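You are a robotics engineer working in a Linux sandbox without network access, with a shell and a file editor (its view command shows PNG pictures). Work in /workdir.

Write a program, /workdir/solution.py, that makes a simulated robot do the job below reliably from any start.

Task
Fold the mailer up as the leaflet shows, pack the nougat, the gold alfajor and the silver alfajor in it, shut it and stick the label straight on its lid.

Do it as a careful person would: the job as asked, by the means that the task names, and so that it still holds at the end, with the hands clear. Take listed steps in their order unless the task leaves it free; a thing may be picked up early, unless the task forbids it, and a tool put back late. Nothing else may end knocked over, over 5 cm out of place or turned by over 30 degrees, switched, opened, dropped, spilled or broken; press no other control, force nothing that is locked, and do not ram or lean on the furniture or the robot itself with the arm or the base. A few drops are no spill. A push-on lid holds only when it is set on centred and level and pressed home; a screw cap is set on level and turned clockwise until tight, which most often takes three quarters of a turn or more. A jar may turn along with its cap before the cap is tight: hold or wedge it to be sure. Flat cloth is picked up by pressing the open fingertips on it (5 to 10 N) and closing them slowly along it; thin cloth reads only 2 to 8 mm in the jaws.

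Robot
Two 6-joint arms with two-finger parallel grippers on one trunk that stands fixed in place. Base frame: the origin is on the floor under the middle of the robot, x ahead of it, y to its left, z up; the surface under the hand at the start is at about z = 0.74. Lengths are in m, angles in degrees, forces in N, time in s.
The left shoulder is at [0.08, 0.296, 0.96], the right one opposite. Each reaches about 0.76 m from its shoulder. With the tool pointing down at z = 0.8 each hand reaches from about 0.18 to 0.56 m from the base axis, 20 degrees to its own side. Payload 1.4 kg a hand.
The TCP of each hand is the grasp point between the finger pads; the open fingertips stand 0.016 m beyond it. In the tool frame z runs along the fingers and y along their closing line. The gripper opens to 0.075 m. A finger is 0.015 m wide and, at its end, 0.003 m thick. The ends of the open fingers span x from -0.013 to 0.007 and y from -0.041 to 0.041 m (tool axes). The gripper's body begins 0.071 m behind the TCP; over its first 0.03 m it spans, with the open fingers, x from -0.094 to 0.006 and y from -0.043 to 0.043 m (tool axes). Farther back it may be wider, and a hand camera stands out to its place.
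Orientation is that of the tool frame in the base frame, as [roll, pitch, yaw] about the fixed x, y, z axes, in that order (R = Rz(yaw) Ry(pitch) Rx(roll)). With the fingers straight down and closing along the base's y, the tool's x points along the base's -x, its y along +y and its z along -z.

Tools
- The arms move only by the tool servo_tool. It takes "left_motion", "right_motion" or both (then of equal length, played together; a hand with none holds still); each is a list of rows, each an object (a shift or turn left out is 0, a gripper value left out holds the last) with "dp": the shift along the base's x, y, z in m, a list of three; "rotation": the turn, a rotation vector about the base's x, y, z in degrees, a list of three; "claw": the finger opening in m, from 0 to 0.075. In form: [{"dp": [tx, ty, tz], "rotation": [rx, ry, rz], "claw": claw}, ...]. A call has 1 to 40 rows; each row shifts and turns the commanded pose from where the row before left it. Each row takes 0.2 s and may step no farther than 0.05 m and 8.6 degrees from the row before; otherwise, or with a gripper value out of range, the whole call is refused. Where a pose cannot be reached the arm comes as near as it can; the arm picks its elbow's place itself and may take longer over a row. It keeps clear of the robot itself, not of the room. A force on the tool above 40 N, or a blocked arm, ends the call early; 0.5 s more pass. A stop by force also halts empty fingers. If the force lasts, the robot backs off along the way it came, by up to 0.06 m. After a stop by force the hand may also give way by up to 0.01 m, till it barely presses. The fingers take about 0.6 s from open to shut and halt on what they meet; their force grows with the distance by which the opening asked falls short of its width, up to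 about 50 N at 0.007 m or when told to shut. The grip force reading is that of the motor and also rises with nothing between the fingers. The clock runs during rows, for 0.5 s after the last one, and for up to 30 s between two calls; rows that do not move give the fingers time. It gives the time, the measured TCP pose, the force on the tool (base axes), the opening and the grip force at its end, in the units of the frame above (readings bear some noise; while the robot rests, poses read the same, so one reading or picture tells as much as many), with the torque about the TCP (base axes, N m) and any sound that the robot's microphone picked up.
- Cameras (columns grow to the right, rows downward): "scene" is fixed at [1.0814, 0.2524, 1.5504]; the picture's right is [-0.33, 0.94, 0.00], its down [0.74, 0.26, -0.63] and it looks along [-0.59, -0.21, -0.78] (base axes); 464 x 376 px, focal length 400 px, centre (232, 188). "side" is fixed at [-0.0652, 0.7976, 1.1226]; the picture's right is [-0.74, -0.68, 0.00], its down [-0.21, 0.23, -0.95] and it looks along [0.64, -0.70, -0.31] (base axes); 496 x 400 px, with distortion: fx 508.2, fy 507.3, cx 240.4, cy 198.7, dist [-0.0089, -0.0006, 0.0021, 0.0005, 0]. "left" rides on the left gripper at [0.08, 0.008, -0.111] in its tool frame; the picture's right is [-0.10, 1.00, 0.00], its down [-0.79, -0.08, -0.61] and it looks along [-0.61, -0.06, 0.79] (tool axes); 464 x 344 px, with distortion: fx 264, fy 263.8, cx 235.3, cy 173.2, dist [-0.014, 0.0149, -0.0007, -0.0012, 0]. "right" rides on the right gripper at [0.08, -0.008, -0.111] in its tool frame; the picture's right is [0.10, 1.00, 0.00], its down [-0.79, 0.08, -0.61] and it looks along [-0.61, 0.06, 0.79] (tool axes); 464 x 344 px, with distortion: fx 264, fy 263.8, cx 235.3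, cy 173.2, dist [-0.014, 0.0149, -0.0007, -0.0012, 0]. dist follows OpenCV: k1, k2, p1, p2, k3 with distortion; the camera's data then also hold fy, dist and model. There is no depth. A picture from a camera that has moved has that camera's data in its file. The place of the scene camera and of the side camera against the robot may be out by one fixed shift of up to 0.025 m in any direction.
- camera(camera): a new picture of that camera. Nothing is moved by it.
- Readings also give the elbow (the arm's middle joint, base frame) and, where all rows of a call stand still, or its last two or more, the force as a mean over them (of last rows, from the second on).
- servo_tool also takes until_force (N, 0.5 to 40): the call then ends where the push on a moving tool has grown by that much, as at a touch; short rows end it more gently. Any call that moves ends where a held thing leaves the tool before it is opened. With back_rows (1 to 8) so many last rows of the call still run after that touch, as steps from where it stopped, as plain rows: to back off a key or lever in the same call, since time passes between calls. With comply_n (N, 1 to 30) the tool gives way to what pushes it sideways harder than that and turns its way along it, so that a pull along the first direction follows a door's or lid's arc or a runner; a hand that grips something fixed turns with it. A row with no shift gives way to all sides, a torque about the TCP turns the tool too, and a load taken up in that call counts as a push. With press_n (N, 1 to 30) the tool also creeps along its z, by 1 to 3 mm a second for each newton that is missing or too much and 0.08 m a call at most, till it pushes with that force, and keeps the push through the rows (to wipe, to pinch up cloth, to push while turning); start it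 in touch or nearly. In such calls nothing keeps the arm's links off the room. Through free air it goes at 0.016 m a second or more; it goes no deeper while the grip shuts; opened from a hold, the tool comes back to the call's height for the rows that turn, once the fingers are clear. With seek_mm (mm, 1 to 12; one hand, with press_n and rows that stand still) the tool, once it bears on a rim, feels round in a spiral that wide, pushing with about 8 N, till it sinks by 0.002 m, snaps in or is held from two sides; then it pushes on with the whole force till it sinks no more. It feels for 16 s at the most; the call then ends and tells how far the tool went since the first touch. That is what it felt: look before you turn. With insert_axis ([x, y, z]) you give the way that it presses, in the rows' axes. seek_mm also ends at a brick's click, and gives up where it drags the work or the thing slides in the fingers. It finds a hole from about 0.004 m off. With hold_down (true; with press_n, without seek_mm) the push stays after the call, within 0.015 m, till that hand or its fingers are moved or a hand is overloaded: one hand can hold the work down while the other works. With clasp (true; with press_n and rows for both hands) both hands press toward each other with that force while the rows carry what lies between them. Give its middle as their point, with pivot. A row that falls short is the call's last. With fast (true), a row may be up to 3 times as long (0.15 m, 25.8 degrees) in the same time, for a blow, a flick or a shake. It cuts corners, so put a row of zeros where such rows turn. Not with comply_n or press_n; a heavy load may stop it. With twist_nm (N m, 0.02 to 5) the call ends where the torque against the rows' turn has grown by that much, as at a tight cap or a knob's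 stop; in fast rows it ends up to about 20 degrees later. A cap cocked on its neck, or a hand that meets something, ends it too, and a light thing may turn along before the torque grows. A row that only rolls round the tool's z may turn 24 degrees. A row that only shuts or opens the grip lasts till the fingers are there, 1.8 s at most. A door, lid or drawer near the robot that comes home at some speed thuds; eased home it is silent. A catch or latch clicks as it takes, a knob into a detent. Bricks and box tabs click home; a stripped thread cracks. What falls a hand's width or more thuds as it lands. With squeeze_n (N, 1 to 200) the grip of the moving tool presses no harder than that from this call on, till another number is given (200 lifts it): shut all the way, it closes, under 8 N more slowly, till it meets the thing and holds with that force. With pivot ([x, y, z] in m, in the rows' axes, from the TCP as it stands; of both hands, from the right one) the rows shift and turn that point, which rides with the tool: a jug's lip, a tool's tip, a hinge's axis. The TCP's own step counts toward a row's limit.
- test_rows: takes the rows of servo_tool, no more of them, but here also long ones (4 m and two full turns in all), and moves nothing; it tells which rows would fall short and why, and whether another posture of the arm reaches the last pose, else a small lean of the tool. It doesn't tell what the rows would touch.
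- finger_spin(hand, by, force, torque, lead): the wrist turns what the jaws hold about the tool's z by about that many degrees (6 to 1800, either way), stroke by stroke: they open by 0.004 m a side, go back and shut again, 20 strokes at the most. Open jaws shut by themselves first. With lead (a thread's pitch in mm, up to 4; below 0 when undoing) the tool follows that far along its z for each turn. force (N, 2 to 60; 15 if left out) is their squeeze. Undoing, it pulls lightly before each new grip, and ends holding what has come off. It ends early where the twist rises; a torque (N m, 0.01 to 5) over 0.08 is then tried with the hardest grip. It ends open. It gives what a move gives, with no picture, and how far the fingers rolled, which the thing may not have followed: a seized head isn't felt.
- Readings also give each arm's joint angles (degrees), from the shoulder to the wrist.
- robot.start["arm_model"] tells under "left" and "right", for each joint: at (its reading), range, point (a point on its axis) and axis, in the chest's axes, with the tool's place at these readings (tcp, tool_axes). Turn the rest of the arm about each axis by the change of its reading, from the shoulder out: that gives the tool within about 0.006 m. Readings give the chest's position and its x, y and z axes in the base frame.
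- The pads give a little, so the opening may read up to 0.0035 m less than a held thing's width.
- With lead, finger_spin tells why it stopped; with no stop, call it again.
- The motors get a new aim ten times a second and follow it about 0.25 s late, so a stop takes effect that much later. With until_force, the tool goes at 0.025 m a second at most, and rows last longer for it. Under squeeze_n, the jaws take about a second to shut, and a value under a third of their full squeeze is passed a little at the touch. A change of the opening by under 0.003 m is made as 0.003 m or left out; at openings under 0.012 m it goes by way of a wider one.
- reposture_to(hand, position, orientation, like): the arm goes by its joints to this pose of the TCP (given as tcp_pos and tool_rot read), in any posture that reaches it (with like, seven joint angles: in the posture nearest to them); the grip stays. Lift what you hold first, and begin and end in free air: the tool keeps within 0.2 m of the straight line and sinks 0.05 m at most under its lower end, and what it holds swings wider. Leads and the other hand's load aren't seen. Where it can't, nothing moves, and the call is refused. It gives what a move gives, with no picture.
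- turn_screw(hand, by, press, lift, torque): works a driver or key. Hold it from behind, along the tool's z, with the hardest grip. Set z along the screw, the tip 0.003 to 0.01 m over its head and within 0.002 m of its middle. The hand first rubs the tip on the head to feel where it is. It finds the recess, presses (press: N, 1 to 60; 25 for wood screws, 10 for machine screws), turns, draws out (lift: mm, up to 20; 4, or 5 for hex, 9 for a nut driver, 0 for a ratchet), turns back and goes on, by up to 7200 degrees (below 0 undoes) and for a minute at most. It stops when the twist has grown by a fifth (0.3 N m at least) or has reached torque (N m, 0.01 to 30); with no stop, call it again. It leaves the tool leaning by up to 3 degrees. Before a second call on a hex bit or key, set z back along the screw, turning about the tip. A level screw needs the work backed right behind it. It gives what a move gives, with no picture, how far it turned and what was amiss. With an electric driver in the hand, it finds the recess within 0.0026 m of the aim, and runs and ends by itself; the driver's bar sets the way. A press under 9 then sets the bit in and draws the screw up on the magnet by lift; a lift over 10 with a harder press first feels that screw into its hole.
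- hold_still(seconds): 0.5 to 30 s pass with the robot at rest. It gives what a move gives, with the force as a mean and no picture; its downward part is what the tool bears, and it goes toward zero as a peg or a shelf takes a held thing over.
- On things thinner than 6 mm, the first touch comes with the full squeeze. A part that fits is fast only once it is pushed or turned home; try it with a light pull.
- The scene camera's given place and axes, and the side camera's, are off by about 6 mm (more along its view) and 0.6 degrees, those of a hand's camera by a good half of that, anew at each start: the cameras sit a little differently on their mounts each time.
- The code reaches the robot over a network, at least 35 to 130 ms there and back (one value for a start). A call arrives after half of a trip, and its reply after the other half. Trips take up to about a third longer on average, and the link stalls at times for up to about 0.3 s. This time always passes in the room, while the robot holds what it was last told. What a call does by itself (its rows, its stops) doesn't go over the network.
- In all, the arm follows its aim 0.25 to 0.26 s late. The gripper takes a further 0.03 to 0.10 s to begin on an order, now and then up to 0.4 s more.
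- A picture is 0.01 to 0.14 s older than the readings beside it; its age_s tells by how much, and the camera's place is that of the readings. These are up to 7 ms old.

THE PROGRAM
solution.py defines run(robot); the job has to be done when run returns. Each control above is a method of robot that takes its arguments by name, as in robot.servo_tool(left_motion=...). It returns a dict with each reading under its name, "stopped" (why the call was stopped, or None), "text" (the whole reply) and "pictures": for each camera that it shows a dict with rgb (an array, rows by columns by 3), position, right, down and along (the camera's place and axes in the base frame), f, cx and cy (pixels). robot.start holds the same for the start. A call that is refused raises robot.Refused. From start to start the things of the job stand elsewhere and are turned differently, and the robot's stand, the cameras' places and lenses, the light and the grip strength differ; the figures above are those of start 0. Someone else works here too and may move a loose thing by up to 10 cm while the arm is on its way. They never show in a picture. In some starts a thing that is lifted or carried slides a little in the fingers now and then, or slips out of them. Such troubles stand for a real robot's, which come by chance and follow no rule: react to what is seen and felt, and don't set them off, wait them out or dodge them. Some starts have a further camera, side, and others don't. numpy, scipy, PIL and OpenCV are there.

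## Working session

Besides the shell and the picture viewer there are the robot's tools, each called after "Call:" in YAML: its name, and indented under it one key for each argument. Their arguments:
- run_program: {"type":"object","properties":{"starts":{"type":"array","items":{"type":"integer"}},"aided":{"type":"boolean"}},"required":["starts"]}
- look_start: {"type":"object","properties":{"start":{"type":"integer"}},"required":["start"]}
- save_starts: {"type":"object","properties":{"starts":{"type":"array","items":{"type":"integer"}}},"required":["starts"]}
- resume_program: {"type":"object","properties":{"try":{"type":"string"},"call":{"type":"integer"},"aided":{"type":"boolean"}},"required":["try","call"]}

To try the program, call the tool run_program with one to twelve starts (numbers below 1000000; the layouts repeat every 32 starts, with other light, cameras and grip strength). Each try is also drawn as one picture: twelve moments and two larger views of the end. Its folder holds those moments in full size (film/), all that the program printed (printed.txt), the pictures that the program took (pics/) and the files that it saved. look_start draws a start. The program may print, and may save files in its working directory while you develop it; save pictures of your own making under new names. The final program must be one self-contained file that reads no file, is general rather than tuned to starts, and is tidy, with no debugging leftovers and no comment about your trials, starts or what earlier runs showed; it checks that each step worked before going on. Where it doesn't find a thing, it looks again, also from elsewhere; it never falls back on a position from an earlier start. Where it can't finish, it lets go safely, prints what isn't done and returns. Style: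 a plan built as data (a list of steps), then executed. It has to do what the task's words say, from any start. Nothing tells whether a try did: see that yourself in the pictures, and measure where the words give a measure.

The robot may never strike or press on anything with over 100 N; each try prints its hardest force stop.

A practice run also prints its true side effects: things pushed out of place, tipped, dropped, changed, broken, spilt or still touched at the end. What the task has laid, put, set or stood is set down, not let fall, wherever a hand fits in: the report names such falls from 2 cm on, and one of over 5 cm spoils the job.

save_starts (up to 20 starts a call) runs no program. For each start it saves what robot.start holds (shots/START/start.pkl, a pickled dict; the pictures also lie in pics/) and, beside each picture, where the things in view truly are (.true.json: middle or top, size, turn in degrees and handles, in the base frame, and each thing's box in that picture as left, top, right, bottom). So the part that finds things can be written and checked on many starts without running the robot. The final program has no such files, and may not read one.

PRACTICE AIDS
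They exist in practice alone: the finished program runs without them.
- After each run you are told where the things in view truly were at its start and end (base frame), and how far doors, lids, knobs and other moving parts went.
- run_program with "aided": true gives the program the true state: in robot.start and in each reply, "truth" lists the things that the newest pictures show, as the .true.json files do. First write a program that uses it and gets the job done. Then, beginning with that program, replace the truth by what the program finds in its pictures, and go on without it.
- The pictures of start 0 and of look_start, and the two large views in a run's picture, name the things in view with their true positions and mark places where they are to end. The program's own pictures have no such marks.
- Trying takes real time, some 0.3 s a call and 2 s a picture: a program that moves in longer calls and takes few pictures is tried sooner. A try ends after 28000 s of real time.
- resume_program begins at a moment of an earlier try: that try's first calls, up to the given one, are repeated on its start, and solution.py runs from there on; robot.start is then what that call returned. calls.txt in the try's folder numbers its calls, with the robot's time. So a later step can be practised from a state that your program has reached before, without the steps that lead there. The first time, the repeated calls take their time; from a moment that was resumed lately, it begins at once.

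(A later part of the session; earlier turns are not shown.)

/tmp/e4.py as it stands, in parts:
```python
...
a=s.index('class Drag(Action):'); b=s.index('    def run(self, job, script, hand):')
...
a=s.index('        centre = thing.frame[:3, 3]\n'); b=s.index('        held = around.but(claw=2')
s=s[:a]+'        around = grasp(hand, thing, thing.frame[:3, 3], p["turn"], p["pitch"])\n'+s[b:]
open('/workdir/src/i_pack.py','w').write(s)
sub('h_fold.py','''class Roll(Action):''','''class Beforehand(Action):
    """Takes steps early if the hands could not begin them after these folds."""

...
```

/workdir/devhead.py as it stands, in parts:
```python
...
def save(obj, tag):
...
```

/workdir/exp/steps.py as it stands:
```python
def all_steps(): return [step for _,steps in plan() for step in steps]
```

```bash
cd /workdir; cat src/f_plan.py; cat src/g_job.py
```

```text
# ---------------------------------------------------------------- keeping clear

def gripper_balls():
    """Balls that fill the shut gripper: centres in the tool frame, radii, and the side of the finger (or 0)."""
    balls = []
    heights, backs, fronts, thicknesses = np.array(FINGER_SECTIONS)[::-1].T
    for z in (0.0145, 0.009, 0.002, -0.007, -0.018, -0.031, -0.046, -0.066):
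        back, front, radius = (np.interp(z, heights, part) for part in (backs, fronts, thicknesses / 2))
        for x in np.linspace(back + radius, front - radius, 2 if z > -0.01 else 3 if z > -0.05 else 4):
            balls += [(x, s * radius, z, radius, s) for s in (1, -1)]
    balls += [(x, y, -0.085, 0.016, 0) for x in (-0.083, -0.045, -0.007) for y in (-0.029, 0, 0.029)]
    balls += [(-0.044, 0, -0.12, 0.035, 0), (-0.044, 0, -0.166, 0.04, 0), (0.015, 0, -0.128, 0.016, 0), (0.055, 0, -0.128, 0.016, 0)]
    balls += [(0.095, y, -0.119, 0.022, 0) for y in (-0.008, 0.008)]
    balls = np.array(balls)
    return balls[:, :3], balls[:, 3], balls[:, 4]


BALL_CENTRE, BALL_RADIUS, BALL_SIDE = gripper_balls()
ARM_BALLS = np.array([(0, 0, 0, 1), (0, 0, 1, 0), (0, 0.25, 0.75, 0), (0, 0.5, 0.5, 0), (0, 0.75, 0.25, 0), (0, 1, 0, 0)])
RADII = np.r_[BALL_RADIUS, 0.04, 0.045, 0.04, 0.04, 0.045, 0.055]
ON_FINGER = np.r_[BALL_SIDE != 0, np.zeros(len(ARM_BALLS), bool)]
ON_TIP = ON_FINGER & (np.resize(BALL_CENTRE[:, 2], len(RADII)) > -0.035)
ROOM = np.r_[np.clip(0.2 * (np.linalg.norm(BALL_CENTRE - EZ * TIP, axis=1) - 0.007), 0, 0.016), [0.02] * len(ARM_BALLS)]
COARSE = (RADII > 0.009) | (np.arange(len(RADII)) % 6 < 2)
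TRUNK = (pose((0, 0, 0.9)), vec(0.06, 0.06, 0.5))
PEDESTAL = (pose((0, 0, 0.5)), vec(0.146, 0.45, 0.35))


def panel_boxes():
    """Boxes that fill the panels of the flat blank: name, panel number, pose and half sizes."""
    boxes = []
    for i, name in enumerate(NAMES):
        low, high = OUTLINES[i].min(0), OUTLINES[i].max(0)
        if name.endswith("wing"):
            side = np.sign(low[1])
            low[0], high[0] = 0.168, 0.218
            boxes.append((name + " root", i, pose((0.1645, side * 0.1, 0), rot(EZ, side * 50)), vec(0.03, 0.02, CARD / 2)))
        boxes.append((name, i, pose((low + high) / 2), (high - low + EZ * CARD) / 2))
    return boxes


PANEL_BOXES = panel_boxes()


def solids_of(mailer):
    """The panels that stand off the table, as boxes by name: pose and half sizes."""
    poses = mailer.poses()
    return {name: (poses[i] @ place, halves) for name, i, place, halves in PANEL_BOXES
            if poses[i, 2, 2] < 0.999 or poses[i, 2, 3] > TABLE + 0.01}


def posed_balls(hand, tools, claw):
    """Centres of an arm's balls for an array of poses, and how far its joints go into their last degrees."""
    q, bones = hand.chain.postures(tools)
    centres = (BALL_CENTRE + np.outer(BALL_SIDE, EY) * np.asarray(claw)[..., None, None] / 2) @ np.swapaxes(tools[..., :3, :3], -1, -2) + tools[..., None, :3, 3]
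    low, high = hand.limits(0.15)
    return np.concatenate([centres, ARM_BALLS @ bones], -2), np.maximum(np.maximum(low - q, q - high), 0) / 0.13


def distances(points, solids):
    """How far each point is outside each of these boxes."""
    frames, halves = (np.array(part) for part in zip(*solids.values()))
    axes = frames[:, :3, :3].transpose(1, 2, 0).reshape(3, -1).astype(np.float32)
    origins = np.einsum("bji,bj->ib", frames[:, :3, :3], frames[:, :3, 3]).astype(np.float32)
    beyond = np.abs((points.astype(np.float32) @ axes).reshape(*points.shape[:-1], 3, -1) - origins) - halves.T.astype(np.float32)
    return np.sqrt((np.maximum(beyond, 0) ** 2).sum(-2)) + np.minimum(beyond.max(-2), 0)


def crowding(centres, solids, touch, extra=0.0, radii=RADII):
    """For each ball, how much of the room it should have is taken: 0 for none, 1 where it runs into something."""
    room = ROOM + extra
    taken = (room - (centres[..., 2] - radii - TABLE)) / (room + 0.008) * ~(ON_FINGER & ("table" in touch))
    allowed = ON_FINGER[:, None] & np.array([name in touch for name in solids])
    wanted = np.where(allowed, 0, np.asarray(room)[..., None] + 0.004)
    share = (wanted - distances(centres, solids) + radii[:, None]) / (wanted + np.where(allowed, 0.006, 0.001))
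    return np.maximum(np.maximum(taken, (share * ~(ON_TIP[:, None] & ("all" in touch))).max(-1)), 0)


def widened(centres, tools, claw):
    """The balls with the jaws wide open, as the robot takes them when it keeps clear of itself."""
    sides = np.r_[BALL_SIDE, np.zeros(len(ARM_BALLS))][:, None]
    return centres + sides * (tools[..., :3, 1] * (0.0375 - np.asarray(claw)[..., None] / 2))[..., None, :]


def cramping(wide):
    """The same against the robot's pedestal."""
    beyond = np.abs(wide[..., :len(BALL_SIDE), :] - PEDESTAL[0][:3, 3]) - PEDESTAL[1]
    distance = np.linalg.norm(np.maximum(beyond, 0), axis=-1) + np.minimum(beyond.max(-1), 0) - BALL_RADIUS
    return np.maximum((0.04 - distance + np.where(BALL_SIDE == 0, 0.008, 0.02)) / 0.025, 0).max(-1, keepdims=True)


def jostling(one, other, extra=0.0):
    """The same between the two arms."""
    one, other = one[..., COARSE, :], other[..., COARSE, :]
    squared = (one ** 2).sum(-1)[..., None] + (other ** 2).sum(-1)[..., None, :] - 2 * one @ np.swapaxes(other, -1, -2)
    distance = np.sqrt(np.maximum(squared, 0)) - RADII[COARSE] - RADII[COARSE, None]
    return np.maximum((0.03 + extra - distance.min(-1)) / (0.03 + extra), 0)


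class Moment:
    """A moment of a planned action: its phase, the mailer's shape, and the stops of the hands that move."""

    def __init__(self, phase, mailer, stops):
        self.phase, self.mailer, self.stops = phase, mailer, stops


def judge(script, solids, still):
    """The cost of a list of moments, and its worst tightness: beyond 1 it cannot be run. Still are hands that stay put."""
    cost, worst, placed = 0, 0, {}
    wide = {hand: posed_balls(hand, hand.tool(), 0.075)[0] for hand in still}
    for moment in script:
        around, parts = {**solids, **solids_of(moment.mailer)}, []
        for hand, stop in moment.stops.items():
            centres, strain = posed_balls(hand, stop.tool, stop.claw)
            placed[hand] = (centres, stop.touch)
            wide[hand] = widened(centres, stop.tool, stop.claw)
            parts += [np.minimum(strain, 0.6 + 0.4 * strain), cramping(wide[hand])]
        parts += [crowding(centres, around, touch) for centres, touch in placed.values()]
        if len(wide) == 2:
            parts.append(jostling(*wide.values()))
        for part in parts:
            cost = cost + part.max(-1) ** 2 + 0.1 * (part ** 2).sum(-1)
            worst = np.maximum(worst, part.max(-1))
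        if judge.verbose and max(p.max() for p in parts) > judge.verbose:  #dev
            trace("  key", moment.phase, [h.name for h in moment.stops], [(round(float(p.max()), 2), int(p.argmax())) for p in parts], culprits(placed, around))  #dev
    return cost, worst


judge.verbose = False  #dev
RANDOM = np.random.default_rng(1)


def choose(rate, ranges, rounds=6, count=160):
    """The parameters within their ranges that rate best. A range is (low, high) or (low, liked, high)."""
    low, high = (np.array([r[k] for r in ranges.values()], float) for k in (0, -1))
    liked = np.array([r[1] if len(r) == 3 else np.nan for r in ranges.values()])
    trial = RANDOM.uniform(low, high, (2 * count, len(low)))
    for _ in range(rounds):
        cost, worst = rate(dict(zip(ranges, trial.T)))
        cost = cost + np.nansum(((trial - liked) / (high - low + 1e-9)) ** 2, 1)
        order = np.argsort(cost)[:count // 8]
        elite, best = trial[order], (float(cost[order[0]]), float(worst[order[0]]), dict(zip(ranges, trial[order[0]])))
        parents = elite[RANDOM.integers(len(elite), size=(3, count))]
        fresh = (parents[0] + elite[0]) / 2 + 0.6 * (parents[1] - parents[2]) + RANDOM.normal(0, 0.025, parents[0].shape) * (high - low)
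        trial = np.vstack([elite[:4], np.clip(fresh, low, high)])
    return best


def route(hand, stop, other, solids, caution=0):
    """Stops that take a hand to this one by its joints, round everything; None if there is no such way.
    Caution widens the berth that it gives the other arm."""
    begin, end = hand.joints(), hand.solve(stop.tool)[0]
    claw = max(hand.opening, stop.claw or 0)
    still = posed_balls(other, other.tool(), 0.075)[0]
    radii = RADII + (hand.carries.halves[0] if hand.carries else 0) * (np.arange(len(RADII)) < 4)
    shares = np.linspace(0, 1, 25)
    blend = np.array([np.interp(shares, (0, 0.33, 0.67, 1), row) for row in np.eye(4)]).T
    extra = 0.015 * np.minimum(np.minimum(shares, 1 - shares) * 5, 1)[:, None]

    def corners(p):
        bulge = np.stack(list(p.values()), -1).reshape(-1, 2, 6)
        return np.linspace(begin, end, 4) + np.pad(bulge, ((0, 0), (1, 1), (0, 0)))

    def tightness(q):
        tools = hand.chain.tools(q)
        centres, strain = posed_balls(hand, tools, claw)
        wide = widened(centres, tools, claw)
        taken = np.maximum(crowding(centres, solids, (), extra, radii).max(-1), jostling(wide, still, (2.5 + 2 * caution) * extra).max(-1))
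        return np.maximum(taken, np.maximum(strain.max(-1), cramping(wide)[..., 0]) * 0.8)

    def rate(p):
        q = corners(p)
        taken = tightness(blend @ q)
        taken = taken - np.maximum(np.maximum(direct[0] * (1 - shares * 8), direct[-1] * (shares * 8 - 7)) - 0.3, 0)
        return (np.maximum(taken, 0) ** 3).sum(1) + 0.15 * np.linalg.norm(np.diff(q, axis=1), axis=2).sum(1), taken[:, 1:-1].max(1)

    direct = tightness(begin + (end - begin) * shares[:, None])
    if direct.max() < 0.25:
        return [stop]
    for span in (0.3, 0.7):
        _, worst, p = choose(rate, {k: (-span, 0, span) for k in range(12)}, 6, 48)
        if worst < 0.8:
            first, second = hand.chain.tools(corners(p)[0, 1:3])
            return [Stop(first), stop.but(tool=second), stop]
    trace("no route", hand.name, worst, direct.round(1))  #dev
    return None


# ---------------------------------------------------------------- the job's state

class Thing:
    """A loose thing that is to be packed, or the label."""

    def __init__(self, name, frame):
        self.name, self.frame, self.halves = name, frame, LOOKS[name].halves
        self.round = self.halves[0] == self.halves[1]

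    def fits(self, opening):
        """Whether jaws that are this far open may be holding it."""
        return 0.0001 < opening < 0.0012 if self.name == "label" else abs(opening - 2 * self.halves[1]) < 0.007


def lying(x, y, yaw):
    """The frame of the mailer on the table."""
    return pose(np.stack(np.broadcast_arrays(x, y, TABLE + CARD / 2), -1), rot(EZ, yaw))


class Job:
    """What is known of the mailer and the things round it, and the moves that every step needs."""

    SURE = 0.33

    def __init__(self, rig):
        self.rig, self.mailer, self.label, self.corner, self.surveyed = rig, None, None, None, None
        self.fixtures = {"trunk": TRUNK}
        self.things, self.packed, self.kept, self.rounds = {}, {}, [], []

    def other(self, hand):
        return self.rig.left if hand is self.rig.right else self.rig.right

    def solids(self, ignored=()):
        """What stands on the table or lies in the box, as boxes by name."""
        solids = {**self.fixtures, **{name: (thing.frame, thing.halves) for name, thing in self.things.items()},
                  **{name: (self.mailer.frame @ thing.frame, thing.halves) for name, thing in self.packed.items()}}
        return {name: solid for name, solid in solids.items() if name not in ignored}

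    def inside(self, points):
        """How far points are from the table's near edge and its left end."""
        return np.minimum(points[..., 0] - self.corner[0], self.corner[1] - points[..., 1])

    def park(self):
        """Parks the hands that keep hold of nothing, and returns them."""
        free = [hand for hand in self.rig.hands.values() if hand not in self.kept]
        self.travel({hand: parked(hand) for hand in free if np.linalg.norm(gap(hand.goal, parked(hand).tool)) > 0.01})
        return free

    def views(self):
        return [self.rig.view(name) for name in self.rig.fixed[:1] + list(SIDES)]

    def seek(self, name, views, near=None):
        """Takes the place of the label or a thing from these views. Tells whether they show it.
        Near a known place a thing may lie on any ground, since shade and glare change the table's colour from close by."""
        look, known = LOOKS[name], {**self.solids((name,)), **solids_of(self.mailer)}
        middle, halves = (TABLE_MIDDLE, (0.33, 0.54)) if near is None else (near, (0.13, 0.13))
        if near is not None and name != "label":
            look = look._replace(ground="any")
        views = [copy.deepcopy(view) for view in views]
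        for view in views:
            view.hide_solids(solid for other, solid in known.items() if other not in ("trunk", "leaflet") and not other.startswith(name))
        score, top = spot(views, look, pose((*middle[:2], TABLE + look.top)), halves)
        show_find(self, name, score, top)  #dev
        if near is not None and np.linalg.norm((top[:3, 3] - near)[:2]) > 0.035:
            score -= 0.1
        if score > self.SURE and name == "label":
            self.label, self.fixtures["label"] = top, (top, look.halves + 0.002)
            self.fixtures["label feeder"] = (top @ pose((0.041, 0, -look.top / 2)), vec(0.06, 0.06, look.top / 2))
        elif score > self.SURE:
            self.things[name] = Thing(name, top @ pose(-EZ * look.top / 2))
        return score > self.SURE

    def find(self, name):
        """Looks for the label or a thing where it last was, and failing that all over the table.
        If that was just done, it is the hand that covers it."""
        last, surveyed, self.surveyed = self.label if name == "label" else self.things[name].frame, self.surveyed, None
        if self.seek(name, self.views(), last[:3, 3]) or surveyed == name:
            return
        if not self.seek(name, survey(self.rig, self.park())):
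            raise Unfinished(f"the {name} is not to be seen")
        self.surveyed = name

    def rest(self, thing, place):
        """The frame, in that of the mailer, in which a thing comes to lie when it is let down at a place in the box."""
        under = [other.frame[2, 3] + other.halves[2] for other in self.packed.values()
                 if distances(vec(*place[:2, 3], other.frame[2, 3]), {other: (other.frame, other.halves)})[0] < thing.halves[1] - 0.01]
        return pose((*place[:2, 3], max(under + [CARD / 2]) + thing.halves[2]), rot(EZ, yaw_of(place)))

    def check_grip(self, hand, undisturbed=True):
        """If a hand has lost what it carried, lifts it clear, looks where the thing has got to and raises Unfinished."""
        if hand.carries and not undisturbed:
            self.rig.wait(2.0)
        if hand.carries is None or hand.carries.fits(hand.opening):
            return
        name, place, hand.carries = hand.carries.name, hand.tool() @ hand.grip, None
        self.rig.move({hand: Stop(hand.goal, 0.02).but(EZ * max(TABLE + 0.13 - hand.goal[2, 3], 0))}, 0.08, squeeze_n=200)
        if name != "label":
            self.retrieve(name, place[:2, 3])
        raise Unfinished(f"the {name} slips from the fingers")

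    def retrieve(self, name, place):
        """Finds a thing that fell at a place. If that was over the box and it is not on the table, it lies in the box, at a height that is not counted on."""
        height = LOOKS[name].halves[2]
        self.things[name] = Thing(name, pose((*place, TABLE + height)))
        margin = 0 if self.seek(name, survey(self.rig, self.park())) else 0.06
        u, v, _ = apply(inv(self.mailer.frame), self.things[name].frame[:3, 3])
        if abs(u) < HALF_DEPTH + margin and abs(v) < HALF_WIDTH + margin:
            self.packed[name] = Thing(self.things.pop(name).name, pose((u, v, -height)))

    def follow(self, motion):
        """Takes the mailer to have slid over the table with a hand."""
        frame = motion @ self.mailer.frame
        self.mailer = Mailer(lying(*frame[:2, 3], yaw_of(frame)), self.mailer.angles)

    def look(self, unsure=None, shift=0.006, turn=2.0, reach=16):
        """Brings the mailer's place and creases up to date; unsure gives creases and the angles that they may have."""
        views = self.views()

        def fitted(mailer, *doubts):
            slack = {name: 2.5 for name in NAMES[1:] if abs(mailer[name]) > 1}
            for name, angles in (unsure or {}).items():
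                expected, slack[name] = mailer[name], 8
                mailer = min((mailer.folded({name: angle}) for angle in [expected, *angles]),
                             key=lambda shape: mismatch(views, shape) + 3e-6 * abs(shape[name] - expected))
            return Fit([copy.copy(view) for view in views], mailer, *doubts[:2], slack).run(doubts[2])

        fit = fitted(self.mailer, shift, turn, reach)
        if fit.share() < 0.45:
            trace("  relocating", fit.agreement)  #dev
            fit = max(fit, fitted(relocated(views, self.mailer), 0.012, 4, 24), key=Fit.share)
        self.mailer = fit.mailer
        report(self, fit)  #dev
        return fit

    def go(self, hand, stop, caution):
        """Takes one hand to a stop through free air. Tells whether it got there."""
        rig, way = self.rig, route(hand, stop, self.other(hand), {**self.solids(), **solids_of(self.mailer)}, caution)
        there = bool(way) and rig.move({hand: way}, 0.25, free=True, probe=True, jaws=hand.carries is None)
        if there and hand.adrift:
            rig.anchor(hand)
            rig.move({hand: stop}, 0.05, jaws=False)
        self.check_grip(hand, there)
        return there

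    def travel(self, stops):
        """Takes the hands to these stops through free air, one after the other."""
        waiting = list(stops)
        for caution in (0, 1, 1, 2, 0):
            waiting = [hand for hand in waiting if not self.go(hand, stops[hand], caution)]
            if not waiting:
                return
            aside = self.other(waiting[0])
            if caution and aside not in self.kept and self.go(aside, parked(aside), 0):
                waiting += [aside] if aside in stops and aside not in waiting else []
        raise Unfinished("no free way for the hands")

    def play(self, script, phases, speed, **options):
        """Runs the moments of these phases."""
        moments = [moment for moment in script if moment.phase in phases.split()]
        if phases in STEPWISE and len(moments) > 1:  #dev
            return all([self.play([moment], phases, speed, **options) for moment in moments])  #dev
        paths = {hand: [] for moment in moments for hand in moment.stops}
        for moment in moments:
            for hand, path in paths.items():
                path.append(moment.stops.get(hand, path[-1] if path else hand.held()))
        done = self.rig.move(paths, speed, **options)
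        show_move(self, phases, paths)  #dev
        return done

    def plan(self, action):
        """The best way of doing an action: its tightness, its parameters and its hands."""
        plans = []
        for way in action.ways(self):
            plans.append((*choose(lambda p: judge(action.script(self, p, *way), self.solids(action.ignores), self.kept), action.ranges(self, *way)), way))
            if plans[-1][1] < 0.65:
                break
        show_plan(self, action, plans, *min(plans, key=lambda plan: plan[0]))  #dev
        return min(plans, key=lambda plan: plan[0])[1:]

    def approach(self, action):
        """Plans an action, takes the hands to its start and looks again, until the plan still holds. Returns its script and its way."""
        for _ in range(4):
            worst, p, way = self.plan(action)
            if worst > 1.4:
                worst, p, way = self.plan(action)
            if worst > 1.4:
                raise Unfinished("the hands cannot get at it")
            starts = action.script(self, p, *way)[0].stops
            idle = [hand for hand in self.rig.hands.values() if hand not in starts and hand not in self.kept]
            self.travel({**{hand: parked(hand) for hand in idle if np.linalg.norm(gap(hand.goal, parked(hand).tool)) > 0.01}, **starts})
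            action.look(self)
            script = action.script(self, p, *way)
            if all(np.linalg.norm(gap(hand.goal, stop.tool) * (1, 1, 1, 0.1, 0.1, 0.1)) < 0.028 for hand, stop in script[0].stops.items()):
                return script, way
        raise Unfinished("things do not stay where they were seen")


class Action:
    """A step of the plan. It is performed until it is done, in one of its ways and with parameters chosen from its ranges."""

    tries, ignores = 3, ()

    def ways(self, job):
        return [()]

    def look(self, job):
        job.look()

    def perform(self, job):
        script, way = job.approach(self)
        self.run(job, script, *way)


def execute(job, step):
    for _ in range(step.tries):
        if step.done(job):
            return
        step.perform(job)
    if not step.done(job):
        raise Unfinished(f"the step {type(step).__name__} did not work")


class Calibrate(Action):
    """Finds the flat blank and uses it as the measure for both arms and all cameras."""

    tries, glanced = 4, False

    def done(self, job):
        return bool(job.rounds) and np.linalg.norm(gap(job.rounds[-1][0], job.mailer.frame)[:3]) < 0.045

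    def perform(self, job):
        rig, hands = job.rig, list(job.rig.hands.values())
        if job.mailer is None:
            views, self.glanced = survey(rig, hands) if self.glanced else job.views(), True
            frame = find_blank(views, TABLE + CARD / 2)
            if frame is None:
                return
            job.mailer = Fit(views, Mailer(frame), 0.03, 5).run().mailer
        seen, blank = [], job.mailer
        for hand in hands:
            rig.move({job.other(hand): parked(job.other(hand))}, 0.25, free=True)
            seen.append(sightings(rig, hand, blank))
        rig.move({hand: parked(hand) for hand in hands}, 0.25, free=True)
        rounds = job.rounds[-1:] + [(blank.frame, seen[0] + seen[1])]
        found, frame, misfit = solve_offsets(rig, rounds) if min(map(len, seen)) >= 3 else (None, None, np.inf)
        if misfit > 3:
            job.mailer, job.rounds = None, []
            return
        for hand, (offset, change) in found.items():
            hand.offset, hand.mount, hand.calibrated = offset, hand.mount @ change, True
        job.mailer, job.rounds, rig.fixed_pose = Mailer(lying(*frame[:2, 3], yaw_of(frame))), rounds, {}
        view = rig.view(rig.fixed[0])
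        fit = Fit([view], job.mailer).run()
        trace(view.name, fit.agreement)  #dev
        rig.fixed_pose[view.name] = (view.pose, fit.covariance[-6:, -6:] * 0.3 + np.diag([0.0002] * 6) ** 2)
        tie_truth(job)  #dev


class Survey(Action):
    """Finds the label on its feeder, the things to pack, the leaflet and the table's edges."""

    def done(self, job):
        return job.label is not None and len(job.things) == 3

    def perform(self, job):
        views = survey(job.rig, job.park())
        for name in LOOKS:
            job.seek(name, views)
        for view in views:
            view.hide_solids(solid for name, solid in job.fixtures.items() if name == "label feeder")
        job.corner, leaflet = find_bounds(views)
        trace("bounds", job.corner, leaflet)  #dev
        job.fixtures["leaflet"] = (pose((*leaflet, TABLE), rot(EY, 27)) @ pose((0.05, -0.21, 0.15)), vec(0.05, 0.21, 0.15))
```

```bash
cd /workdir; ls runs/086_start1035/film; python3 - <<'E'
from PIL import Image
import glob
for f in sorted(glob.glob('runs/086_start1035/film/*')): print(f, Image.open(f).size)
print(Image.open('runs/086_start1035/film.png').size)
E
sed -n 200,420p src/h_fold.py
```

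```text
00_0s.png
01_218s.png
02_512s.png
03_720s.png
04_921s.png
05_1005s.png
06_1081s.png
07_1137s.png
08_1265s.png
09_1356s.png
10_1423s.png
11_1465s.png
runs/086_start1035/film/00_0s.png (640, 400)
runs/086_start1035/film/01_218s.png (640, 400)
runs/086_start1035/film/02_512s.png (640, 400)
runs/086_start1035/film/03_720s.png (640, 400)
runs/086_start1035/film/04_921s.png (640, 400)
runs/086_start1035/film/05_1005s.png (640, 400)
runs/086_start1035/film/06_1081s.png (640, 400)
runs/086_start1035/film/07_1137s.png (640, 400)
runs/086_start1035/film/08_1265s.png (640, 400)
runs/086_start1035/film/09_1356s.png (640, 400)
runs/086_start1035/film/10_1423s.png (640, 400)
runs/086_start1035/film/11_1465s.png (640, 400)
(1280, 1000)
            tip = np.stack(np.broadcast_arrays(np.clip(pitch * 0.002, -0.007, 0.007), -flip * claw / 2, TIP), -1)
            return Stop(tool_at(pivot, axes, tip), claw, -self.PRESS * EZ, ("all", "table"), tip)

        down, left = stop(0, opening), mailer.folded({self.panel: set_after(begin + roll)})
        off = stop(roll, opening).but(force=NO_FORCE)
        wide = stop(0, min(0.075, opening + 0.014 * (begin > 12))).but(force=NO_FORCE)
        return [Moment("start", mailer, {hand: wide.but(EZ * 0.045, touch=(self.panel,))}), Moment("near", mailer, {hand: wide.but(EZ * 0.007)}),
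                Moment("press", mailer, {hand: down.but(force=NO_FORCE)}), Moment("press", mailer, {hand: down}),
                *(Moment("roll", mailer.folded({self.panel: begin + angle}), {hand: stop(angle, opening - spare - 0.002)}) for angle in np.linspace(0, roll, 6)[1:]),
                Moment("leave", left, {hand: off}), Moment("leave", left, {hand: off.but(EZ * 0.012)}),
                *(Moment("leave", left, {hand: stop(angle, opening).but(EZ * up, force=NO_FORCE)}) for angle, up in ((roll / 2, 0.05), (0, 0.075)))]

    def retilt(self, slid):
        """The gripping finger has to graze the table. Tilted down too far it sticks there, and the pressing finger slides instead."""
        self.tilt = (self.tilt + (-0.9 if slid > 0.009 else 0.7) + 1.5) % 5.0 - 1.5

    def run(self, job, script, hand, flip, roll):
        rig = job.rig
        opening = stop_of(script, "press", hand).claw
        empty = min(opening, length_of(self.panel) * math.cos(math.radians(job.mailer[self.panel])) + 0.011) - 0.021
        job.play(script, "near", 0.08)
        rig.settle([hand], 0.001, 2)
        job.play(script, "press", 0.03)
        before = hand.tool()[:3, 3]
        rig.grip(hand, empty, squeeze_n=self.SQUEEZE)
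        shift = (hand.tool()[:3, 3] - before) @ job.mailer.frame[:3, :3] @ outward(self.panel)
        trace("  opening", hand.opening, opening)  #dev
        trace("  tilt %.1f slid %.1f" % (self.tilt, 1000 * (shift + (opening - hand.opening) / 2)))  #dev
        self.retilt(shift + (opening - hand.opening) / 2)
        steep = job.mailer[self.panel] > 18
        if steep or hand.opening > empty + 0.003:
            job.play(script, "roll", 0.08, jaws=False)
            if steep or hand.opening > empty + 0.003:
                rig.wait(4.0)
                job.mailer, self.strokes = script[-1].mailer, self.strokes + 1
            trace("  opening", hand.opening)  #dev
            rig.grip(hand, opening, squeeze_n=200)
            job.play(script, "leave", 0.1)
        else:
            rig.move({hand: [hand.held().but(force=NO_FORCE), script[0].stops[hand]]}, 0.08, squeeze_n=200)
        job.look({self.panel: range(0, 66, 8)}, shift=0.01)


def pinching(shape, panel, u, v, aim, flip):
    """The tool's pose with the fingers on either face of a panel. Their tips are at (u, v) of the blank, and they point along aim in it."""
    axes = rot(EZ, aim) @ np.array([flip * EY, flip * EZ, EX]).T
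    return shape.poses()[INDEX[panel]] @ tool_at(np.stack(np.broadcast_arrays(u, v, 0.0), -1), axes, EZ * TIP)


def shapes_between(one, other, step=22.0):
    count = max(1, math.ceil(np.abs(other.angles - one.angles).sum() / step))
    return [Mailer(one.frame, one.angles + (other.angles - one.angles) * k / count) for k in range(1, count + 1)]


class Carry(Action):
    """Pinches a raised panel and carries it round until the creases have the angles of the peak, then eases it back.
    The other hand holds the mailer, or else this one presses it down."""

    MARGIN, tries = 0.009, 3

    def __init__(self, panel, hand, spot, aims, lags, peak, enough, holds=None, keep=False):
        self.panel, self.hand, self.spot, self.aims, self.lags, self.keep = panel, hand, spot, aims, lags, keep
        self.peak, self.holds, self.enough, self.crease, self.caught = peak, holds, enough, next(iter(peak)), False

    def done(self, job):
        return self.caught and job.mailer[self.crease] > self.enough

    def ways(self, job):
        return [(hand, flip, lag) for lag in self.lags for hand in hands_for(job, self.hand, self.panel) for flip in (1, -1)]

    def ranges(self, job, hand, flip, lag):
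        return {"u": self.spot[0], "v": self.spot[1], "aim": self.aims, **(self.holds.ranges(job.other(hand)) if self.holds else {})}

    def rest(self, mailer):
        return mailer.folded({name: max(set_after(angle), mailer[name]) for name, angle in self.peak.items()})

    def script(self, job, p, hand, flip, lag):
        mailer, rest, i = job.mailer, self.rest(job.mailer), INDEX[self.panel]
        taken, peak = mailer.folded({self.panel: mailer[self.panel] + lag}), mailer.folded(self.peak)
        radius = (np.stack(np.broadcast_arrays(p["u"], p["v"], 0.0), -1) - CREASE_POINT[i]) @ outward(self.panel)
        force = NO_FORCE if self.holds else -6 * EZ
        hinge = INDEX[self.crease]
        anchor, axis = apply(mailer.poses()[hinge], CREASE_POINT[hinge]), mailer.poses()[hinge, :3, :3] @ CREASE_AXIS[hinge]

        def grip(shape):
            tool = pinching(shape, self.panel, p["u"], p["v"], p["aim"], flip)
            foot = anchor + scaled((tool[..., :3, 3] - anchor) @ axis, axis)
            return Stop(tool, 0.0, force, (self.panel,), turned(np.swapaxes(tool[..., :3, :3], -1, -2), foot - tool[..., :3, 3]))

        near, far = radius * math.sin(math.radians(lag)), length_of(self.panel) * math.sin(math.radians(lag))
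        around = grip(taken).but(scaled((near + far) / -2, taken.poses()[i, :3, 2]), claw=far - near + 2 * self.MARGIN + CARD, force=NO_FORCE)
        loose = grip(rest).but(claw=2 * self.MARGIN, force=NO_FORCE)

        def clear(stop, shape):
            """Off the panel: beyond its edge, or else back along the fingers."""
            return stop.but(scaled(length_of(self.panel) - radius + 0.02, shape.poses()[i, :3, :3] @ outward(self.panel))) if self.lags[0] else stop.back(0.045)

        start, hold = {hand: clear(around, taken)}, []
        if self.holds:
            start[job.other(hand)], hold = self.holds.script(job, p, job.other(hand))
        there = [Moment("start", mailer, start), *hold, Moment("around", mailer, {hand: around}),
                 Moment("shut", taken, {hand: grip(taken).but(force=NO_FORCE)}), Moment("fold", taken, {hand: grip(taken)}),
                 *(Moment("fold", shape, {hand: grip(shape)}) for shape in shapes_between(taken, peak))]
        if self.keep:
            return there + [Moment("keep", peak, {hand: grip(peak).but(force=-10 * EZ)})]
        return there + [*(Moment("ease", shape, {hand: grip(shape)}) for shape in shapes_between(peak, rest, 35)),
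                        Moment("ease", rest, {hand: loose.but(claw=0.0)}), Moment("leave", rest, {hand: loose}), Moment("leave", rest, {hand: clear(loose, rest)})]

    def run(self, job, script, hand, flip, lag):
        rig = job.rig
        if self.holds:
            self.holds.take(job, script, job.other(hand))
        job.play(script, "around", 0.06)
        job.play(script, "shut", 0.02)
        rig.grip(hand, 0.0)
        trace("  opening", hand.opening)  #dev
        self.caught = 0.001 < hand.opening < 0.005
        if not self.caught:
            rig.move({hand: [stop_of(script, "around", hand), script[0].stops[hand]]}, 0.08)
        elif self.keep:
            job.play(script, "fold", 0.08)
            job.play(script, "keep", 0.05)
            job.kept.append(hand)
        else:
            job.play(script, "fold", 0.08)
            rig.wait(DWELL)
            show_move(job, "dwell", [hand])  #dev
            job.play(script, "ease", 0.1)
            rig.grip(hand, 2 * self.MARGIN)
            job.play(script, "leave", 0.08)
        if self.caught:
            job.mailer = script[-1].mailer
        if self.holds:
            self.holds.leave(job, script, job.other(hand))
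        job.look({name: () if self.caught else range(0, 100, 10) for name in self.peak}, shift=0.015, turn=4, reach=32)


class Roll(Action):
    """Rolls a side strip over the ears. The hand that keeps hold tips the mailer so that a fingertip gets under the strip.
    With the jaws open, one tip then backs the outer wall and the other takes the inner wall round. The jaws bring the tabs
    over their slots, and the gripper's body presses on the wall till they click home."""

    tries = 3

    def __init__(self, side):
        self.side, self.s, self.clicked = side, SIDES[side], False
        self.parts = tuple(f"{side} {part}" for part in ("outer", "top", "inner", "front ear", "back ear"))

    def done(self, job):
        return self.clicked

    def ways(self, job):
        return [(job.rig.hands[self.side], tilt) for tilt in ((22, 30, 14) if job.mailer[self.parts[0]] < 30 else (0,))]

    def ranges(self, job, hand, tilt):
        return {"low u": (-0.012, 0.01, 0.025), "u": (0.025, 0.03, 0.032), "low pitch": (0, 25, 50), "pitch": (42, 45, 47),
                "low roll": (35, 48, 60), "roll": (30, 45, 50)}

    def script(self, job, p, hand, tilt):
        mailer, s, keeper = job.mailer, self.s, job.other(hand)
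        outer, top, inner, *ears = self.parts
        opposite = keeper.name + " outer"

        def section_of(shape, panel, v, w):
            """A point of the strip: how far inside the outer wall's crease, and how high."""
            _, v, z = apply(inv(mailer.frame), shape.point(panel, 0, s * v, w))
            return vec(HALF_WIDTH - s * v, z)

        def stop(backing, folding, force=(0, 0), low=""):
            """From the places of both fingertips, in the same terms."""
            (a, z), (across, up) = np.moveaxis((backing + folding) / 2, -1, 0), np.moveaxis(folding - backing, -1, 0)
            axes = rot(EX, -s * np.degrees(np.arctan2(up, across))) @ facing(0, p[low + "pitch"])
            point = np.stack(np.broadcast_arrays(p[low + "u"], s * (HALF_WIDTH - a), z), -1)
            return Stop(mailer.frame @ tool_at(point, axes, vec(0.004, 0, TIP)), np.hypot(across, up),
                        mailer.frame[:3, :3] @ vec(0, -s * force[0], force[1]), self.parts)

        def shape(wall, fold=0):
            return mailer.folded({outer: wall, top: max(mailer[top], min(fold, 90)), inner: max(mailer[inner], fold - 90),
                                  **{ear: max(mailer[ear], wall) for ear in ears}})

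        def slant(degrees):
            return np.stack([np.cos(np.radians(degrees)), np.sin(np.radians(degrees))], -1)

        def tipped(phase, wall, angle, v, w):
            """The mailer tipped about its opposite crease, with the shut fingers beside a point of the strip."""
            motion = turn_about(apply(mailer.frame, CREASE_POINT[INDEX[opposite]]), mailer.frame[:3, 0], s * angle)
            state = shape(wall).folded({opposite: max(mailer[opposite], angle)}).moved(motion)
            tip = section_of(state, inner, v, w)
            return Moment(phase, state, {hand: stop(tip - 0.002 * slant(p["low roll"]), tip, low="low "), keeper: keeper.held().carried(motion)})

        def over(phase, fold, v, share, clear, force):
            """The folding tip on the inner wall, and the backing tip that far from the outer wall."""
            state, way = shape(90, fold), slant(p["roll"] * share)
            tip = section_of(state, inner, v, -0.0015)
            return Moment(phase, state, {hand: stop(tip - way * (tip[0] + clear) / way[..., :1], tip, force * slant(-fold))})

        begin = max(mailer[outer], 0)
        beside = tipped("tip", begin, tilt, 0.255, -0.015)
        upright, locked = shape(88), shape(90, 180).folded({"front": 90})
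        tip = section_of(upright, inner, 0.205, -0.0015)
        shut = stop(vec(-0.0015, 0.034), vec(0.0083, 0.034)).but(claw=0.0)
        return [Moment("start", mailer, {hand: beside.stops[hand].but(touch=())}), beside, tipped("under", begin, tilt, 0.205, -0.022),
                tipped("under", begin, tilt, 0.198, -0.006), tipped("lift", max(begin, 25), tilt / 2, 0.2, -0.005),
                tipped("lift", max(begin, 55), 0, 0.203, -0.004), Moment("push", upright, {hand: stop(tip - 0.05 * slant(p["roll"]), tip, (2, 0))}),
                over("roll", 45, 0.205, 0.85, 0.016, 3.5), over("roll", 90, 0.21, 0.5, 0.012, 3.5), over("roll", 115, 0.213, 0.3, 0.008, 3.0),
                over("roll", 140, 0.208, 0.1, 0.004, 2.0), over("close", 158, 0.199, 0, 0.002, 1.0), over("close", 178, 0.187, 0, 0.0015, 0),
                Moment("shut", locked, {hand: shut.but(EZ * 0.022)}), Moment("down", locked, {hand: shut}),
                Moment("leave", locked, {hand: shut.but(claw=0.026)}), Moment("leave", locked, {hand: shut.but(EZ * 0.055, claw=0.026)})]

    def run(self, job, script, hand, tilt):
        rig, clicks = job.rig, job.rig.clicks
        for phases, again in (("tip under lift", "lift"), ("push roll", "roll")):
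            if not job.play(script, phases, 0.06):
                job.play(script, again, 0.06)
        save(job, "r" + self.side[0])  #dev
        presses = 0
        for squeeze in (10, 10, 8, 10, 12) * 9:
            job.play(script, "close shut", 0.02, squeeze_n=squeeze)
            rig.grip(hand, 0.0, squeeze_n=4)
            if rig.clicks > clicks and hand.squeeze >= 15:
                rig.grip(hand, 0.016)
```

```bash
cd /workdir; cat /tmp/fake.py; cat /tmp/replay.py; cat /tmp/cf2.py; cat runs/086_start1036/printed.txt; cat exp/drive.py | head -120
```

```text
exec(open('/tmp/replay.py').read())
RUN='086_start1036'
NS=sorted(int(os.path.basename(f)[:3]) for f in glob.glob(f'runs/{RUN}/pics/*.png') if not os.path.basename(f).startswith('000'))
def trace(*a): print(*a)
for n in 'show_plan show_move show_find tie_truth report'.split(): globals()[n]=lambda *a,**k:None
def show_find(job,name,score,top): print('find',name,round(score,2),top[:3,3].round(3),round(yaw_of(top)))
class Fake:
    class Refused(Exception): pass
    def __init__(s): s.start=start_of(1036); s.k=0; s.cur=dict(s.start); s.n=0; s.truth=s.fresh=[]
    def sync(s):
        for name,h in s.rig.hands.items():
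            for n in NS[s.k:]:
                cam,d=picture(RUN,n)
                if cam==name:
                    r=View(d).given@inv(h.nominal_mount); q=h.chain.inverse(r,h.chain.postures(r)[0])[0]
                    j=np.zeros(7); j[Chain.JOINTS]=np.degrees(q)
                    s.cur.update({name+'_tcp_pos':r[:3,3],name+'_tool_rot':Rotation.from_matrix(r[:3,:3]).as_euler('xyz',degrees=True),name+'_joint angles':j,name+'_grip_width':h.claw}); break
        s.cur.update(stopped=None,text='',pictures={}); return dict(s.cur)
    def servo_tool(s,**k): return s.sync()
    def test_rows(s,**k): return {'text':''}
    def camera(s,camera):
        r=s.sync(); cam,d=picture(RUN,NS[s.k]); assert cam==camera,(cam,camera,NS[s.k]); s.k+=1; r['pictures']={cam:d}; return r
Hand.learn=lambda *a:None
f=Fake(); f.rig=rig=Rig(f); job=Job(rig)
execute(job,Calibrate()); print([(h.name,np.degrees(h.offset).round(1)) for h in rig.hands.values()],job.mailer.frame[:3,3],NS[f.k])
execute(job,Survey()); print(NS[f.k])
f.k=NS.index(81)+1; job.mailer=Mailer(lying(0.40,0.2,5)); f.k=NS.index(79); f.sync(); job.look(shift=0.025,turn=6,reach=40); print(job.mailer.frame[:3,3])
execute(job,Calibrate()); print([(h.name,np.degrees(h.offset).round(1)) for h in rig.hands.values()],job.mailer.frame[:3,3],NS[f.k])
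job.mailer=Mailer(lying(0.397,0.21,6)).folded({'front':48,'left back ear':82,'right back ear':82})
f.k=NS.index(288); rig.left.claw=0.075; rig.take(f.sync()); fit=job.look({'front':range(0,66,8)},shift=0.01); print(job.mailer.frame[:3,3],yaw_of(job.mailer.frame),{n:round(job.mailer[n]) for n in NAMES[1:] if abs(job.mailer[n])>1},fit.share())
step=plan()[3][1][2]
for way in step.ways(job):
    c,w,p=choose(lambda p: judge(step.script(job,p,*way),job.solids(),[]),step.ranges(job,*way))
    print(way[0].name,way[1:],round(w,2))
    if way[0].name=='right' and way[1]==-1: print(p); judge.verbose=0.6; judge(step.script(job,p,*way),job.solids(),[]); judge.verbose=False
for h in rig.hands.values(): print(h.name,np.degrees(h.chain.low).round(),np.degrees(h.chain.high).round())
print(f.start['chest position'])
exec(open('/workdir/dev.py').read()); exec(open('/workdir/exp/steps.py').read())
from PIL import Image
def picture(run,n):
    import glob
    f=glob.glob(f'/workdir/runs/{run}/pics/%03d_*.png'%n)[0]
    d=json.load(open(f[:-4]+'.json')); d['rgb']=np.array(Image.open(f).convert('RGB')); return f.split('_')[-1][:-4],d
def views_at(job,run,ns,opening=None):
    pics=[picture(run,n) for n in ns]; rig=job.rig
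    for name,d in pics:
        if name in rig.hands:
            h=rig.hands[name]; reading=View(d).given@inv(h.nominal_mount)
            h.motor=h.chain.inverse(reading,h.chain.postures(reading)[0])[0]; h.lean=h.lean*0
            if opening and name in opening: h.opening=opening[name]
    return [rig.view(name,d) for name,d in pics]
def state(run,k):
    d=load_state(f'/workdir/runs/{run}/state_{k}.pkl'); job=d['obj']
    class R: n=0; truth=d['truth']; fresh=d['truth']
    job.rig.robot=R(); return job
exec(open('/tmp/replay.py').read())
def trace(*a): print(*a)
def show_plan(*a): pass
job=state('085_start198',11)
print({k:(v[0][:3,3].round(3),v[1]) for k,v in job.fixtures.items()}, yaw_of(job.label))
step=plan()[3][1][2]
top=pose((0.475,-0.126,0.815),rot(EZ,-78+90)); look=LOOKS['label']
job.fixtures['label']=(top,look.halves+0.002); job.fixtures['label feeder']=(top @ pose((0.041, 0, -look.top / 2)), vec(0.06, 0.06, look.top / 2))
job.things['gold alfajor'].frame=pose((0.392,-0.115,0.749)); job.things['silver alfajor'].frame=pose((0.335,-0.265,0.749)); job.things['nougat'].frame=pose((0.664,0.409,0.748))
for x,y,yaw,f in [(0.397,0.21,6,47),(0.397,0.21,0,47),(0.39,0.19,0,47),(0.39,0.175,0,47),(0.39,0.21,-6,47)]:
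    job.mailer=Mailer(lying(x,y,yaw),job.mailer.angles).folded({'front':f})
    out=[]
    for way in step.ways(job):
        c,w,p=choose(lambda p: judge(step.script(job,p,*way),job.solids(),[]),step.ranges(job,*way))
        if w<3: out.append('%s%+d/%d %.2f'%(way[0].name[0],way[1],way[2],w))
        if way[0].name=='right' and way[1]==-1 and way[2]==32 and yaw==6:
            print(p); judge.verbose=0.6; judge(step.script(job,p,*way),job.solids(),[]); judge.verbose=False
    print(x,y,yaw,f,out,flush=True)
Stopped, as the hands cannot get at it. Not done: fold the front wall up; turn its ears in; fold the back wall up and roll the right side wall in; roll the left side wall in; bring the box before the robot; pack the nougat; pack the gold alfajor; pack the silver alfajor; crease the flap; crease the wings; lead the wings and the flap into the box and shut the lid; lay the label on the lid; press the label on.
FORCE=globals().get('FORCE',())
def run(robot):
    global LOG
    LOG=open('log.txt','w'); cv2.setNumThreads(1)
    STEPS=all_steps(); BEGIN=[]
    for _,steps in plan(): BEGIN+=[len(BEGIN)]*len(steps)
    if FROM is None:
        job=Job(Rig(Counted(robot))); k=0
    else:
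        job=load(robot,'/workdir/runs/%s_start%d/state_%s.pkl'%(FROM[0],start_number(),FROM[1])); k=globals().get('FIRST') or int(FROM[1].rstrip('x'))
    if globals().get('PARK'): job.park(); save(job,'parked')
    mishaps={}; again=False
    while k<min(UNTIL,len(STEPS)):
        WATCH[:]=[getattr(STEPS[k],'name','')]; trace('STEP',k,type(STEPS[k]).__name__)
        try:
            if again: again=False; start_over(job)
            if k in FORCE: STEPS[k].done(job); STEPS[k].perform(job)
            execute(job,STEPS[k])
        except Unfinished as e:
            trace('UNFINISHED',k,e); print('UNFINISHED',k,type(STEPS[k]).__name__,e); save(job,'u%d'%k)
            mishaps[BEGIN[k]]=mishaps.get(BEGIN[k],0)+1
            if mishaps[BEGIN[k]]<4: k=BEGIN[k]; again=True; continue
            shots(job); stand_clear(job); break
        except Exception:
            import traceback; trace(traceback.format_exc()); print(traceback.format_exc()[-700:]); shots(job); break
        k+=1; save(job,str(k))
    if k==len(STEPS): stand_clear(job); shots(job)
    print('reached',k,'sim %.0f real %.0f cpu %.0f'%(job.rig.reply['time'],time.time()-T0,time.process_time()))
```

```bash
cd /workdir; python3 - <<'E'
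from PIL import Image, ImageDraw
import glob
runs=sorted(glob.glob('runs/086_start*'))
ims=[]
for r in runs:
    im=Image.open(r+'/film.png').convert('RGB')
    ims.append((r,im))
im=ims[0][1]; im.save('v/a.png')
E
```

```text
(no output)
```

View /workdir/v/a.png

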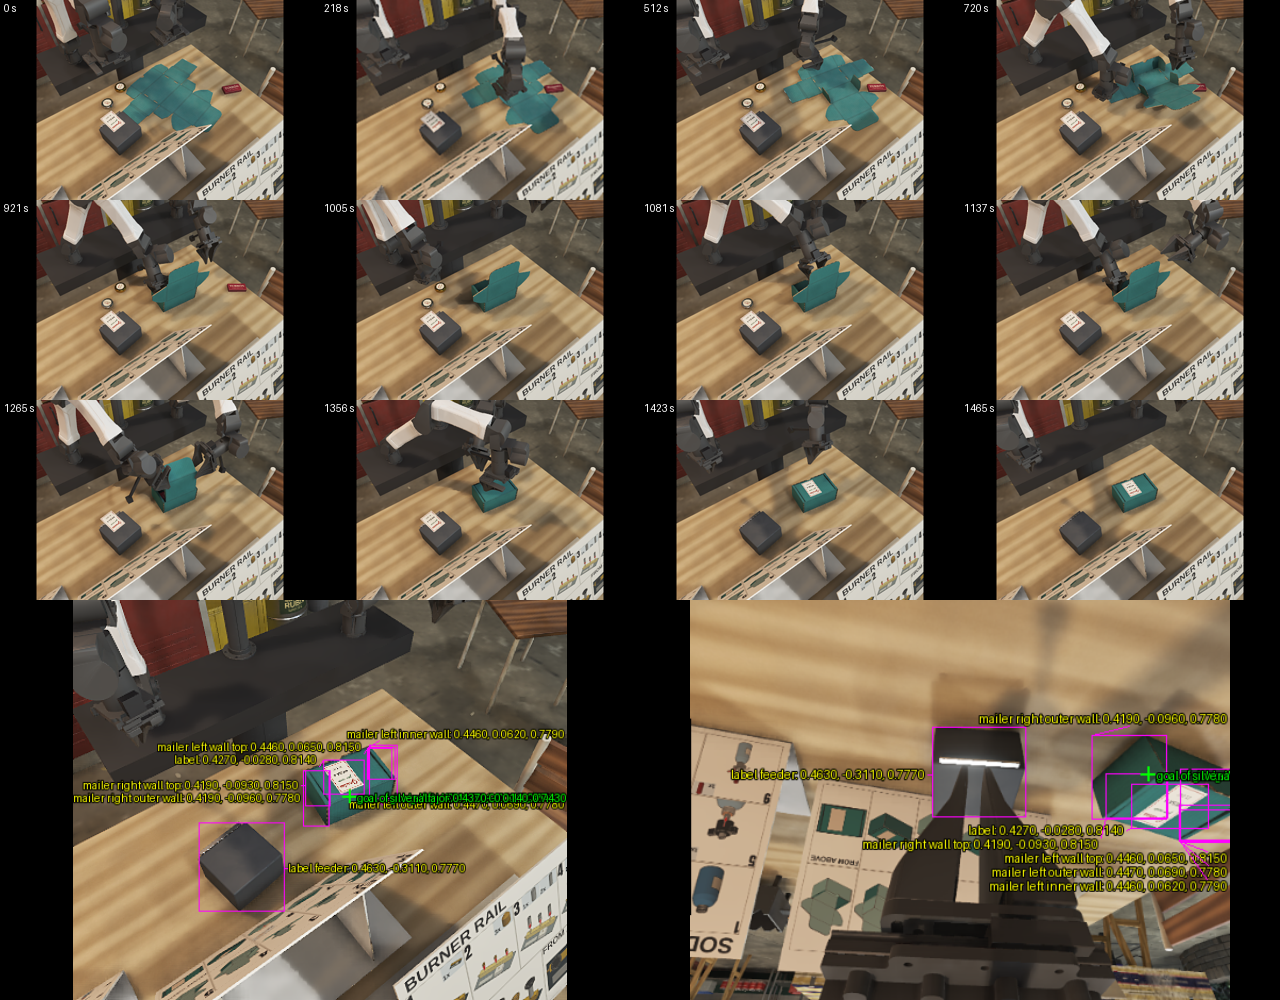

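```bash
cd /workdir; python3 - <<'E'
from PIL import Image, ImageDraw
import glob, numpy as np, cv2
runs=sorted(glob.glob('runs/086_start*'))
M=Image.new('RGB',(4*400,3*340))
for k,r in enumerate(runs):
    f=sorted(glob.glob(r+'/film/*'))[-1]
    im=Image.open(f).convert('RGB'); 
    c=im.crop((200,90,480,328)).resize((400,340),Image.LANCZOS)
    ImageDraw.Draw(c).text((4,4),r[-4:],fill='yellow')
    M.paste(c,((k%4)*400,(k//4)*340))
M.save('v/a.png')
E
```

```text
(no output)
```

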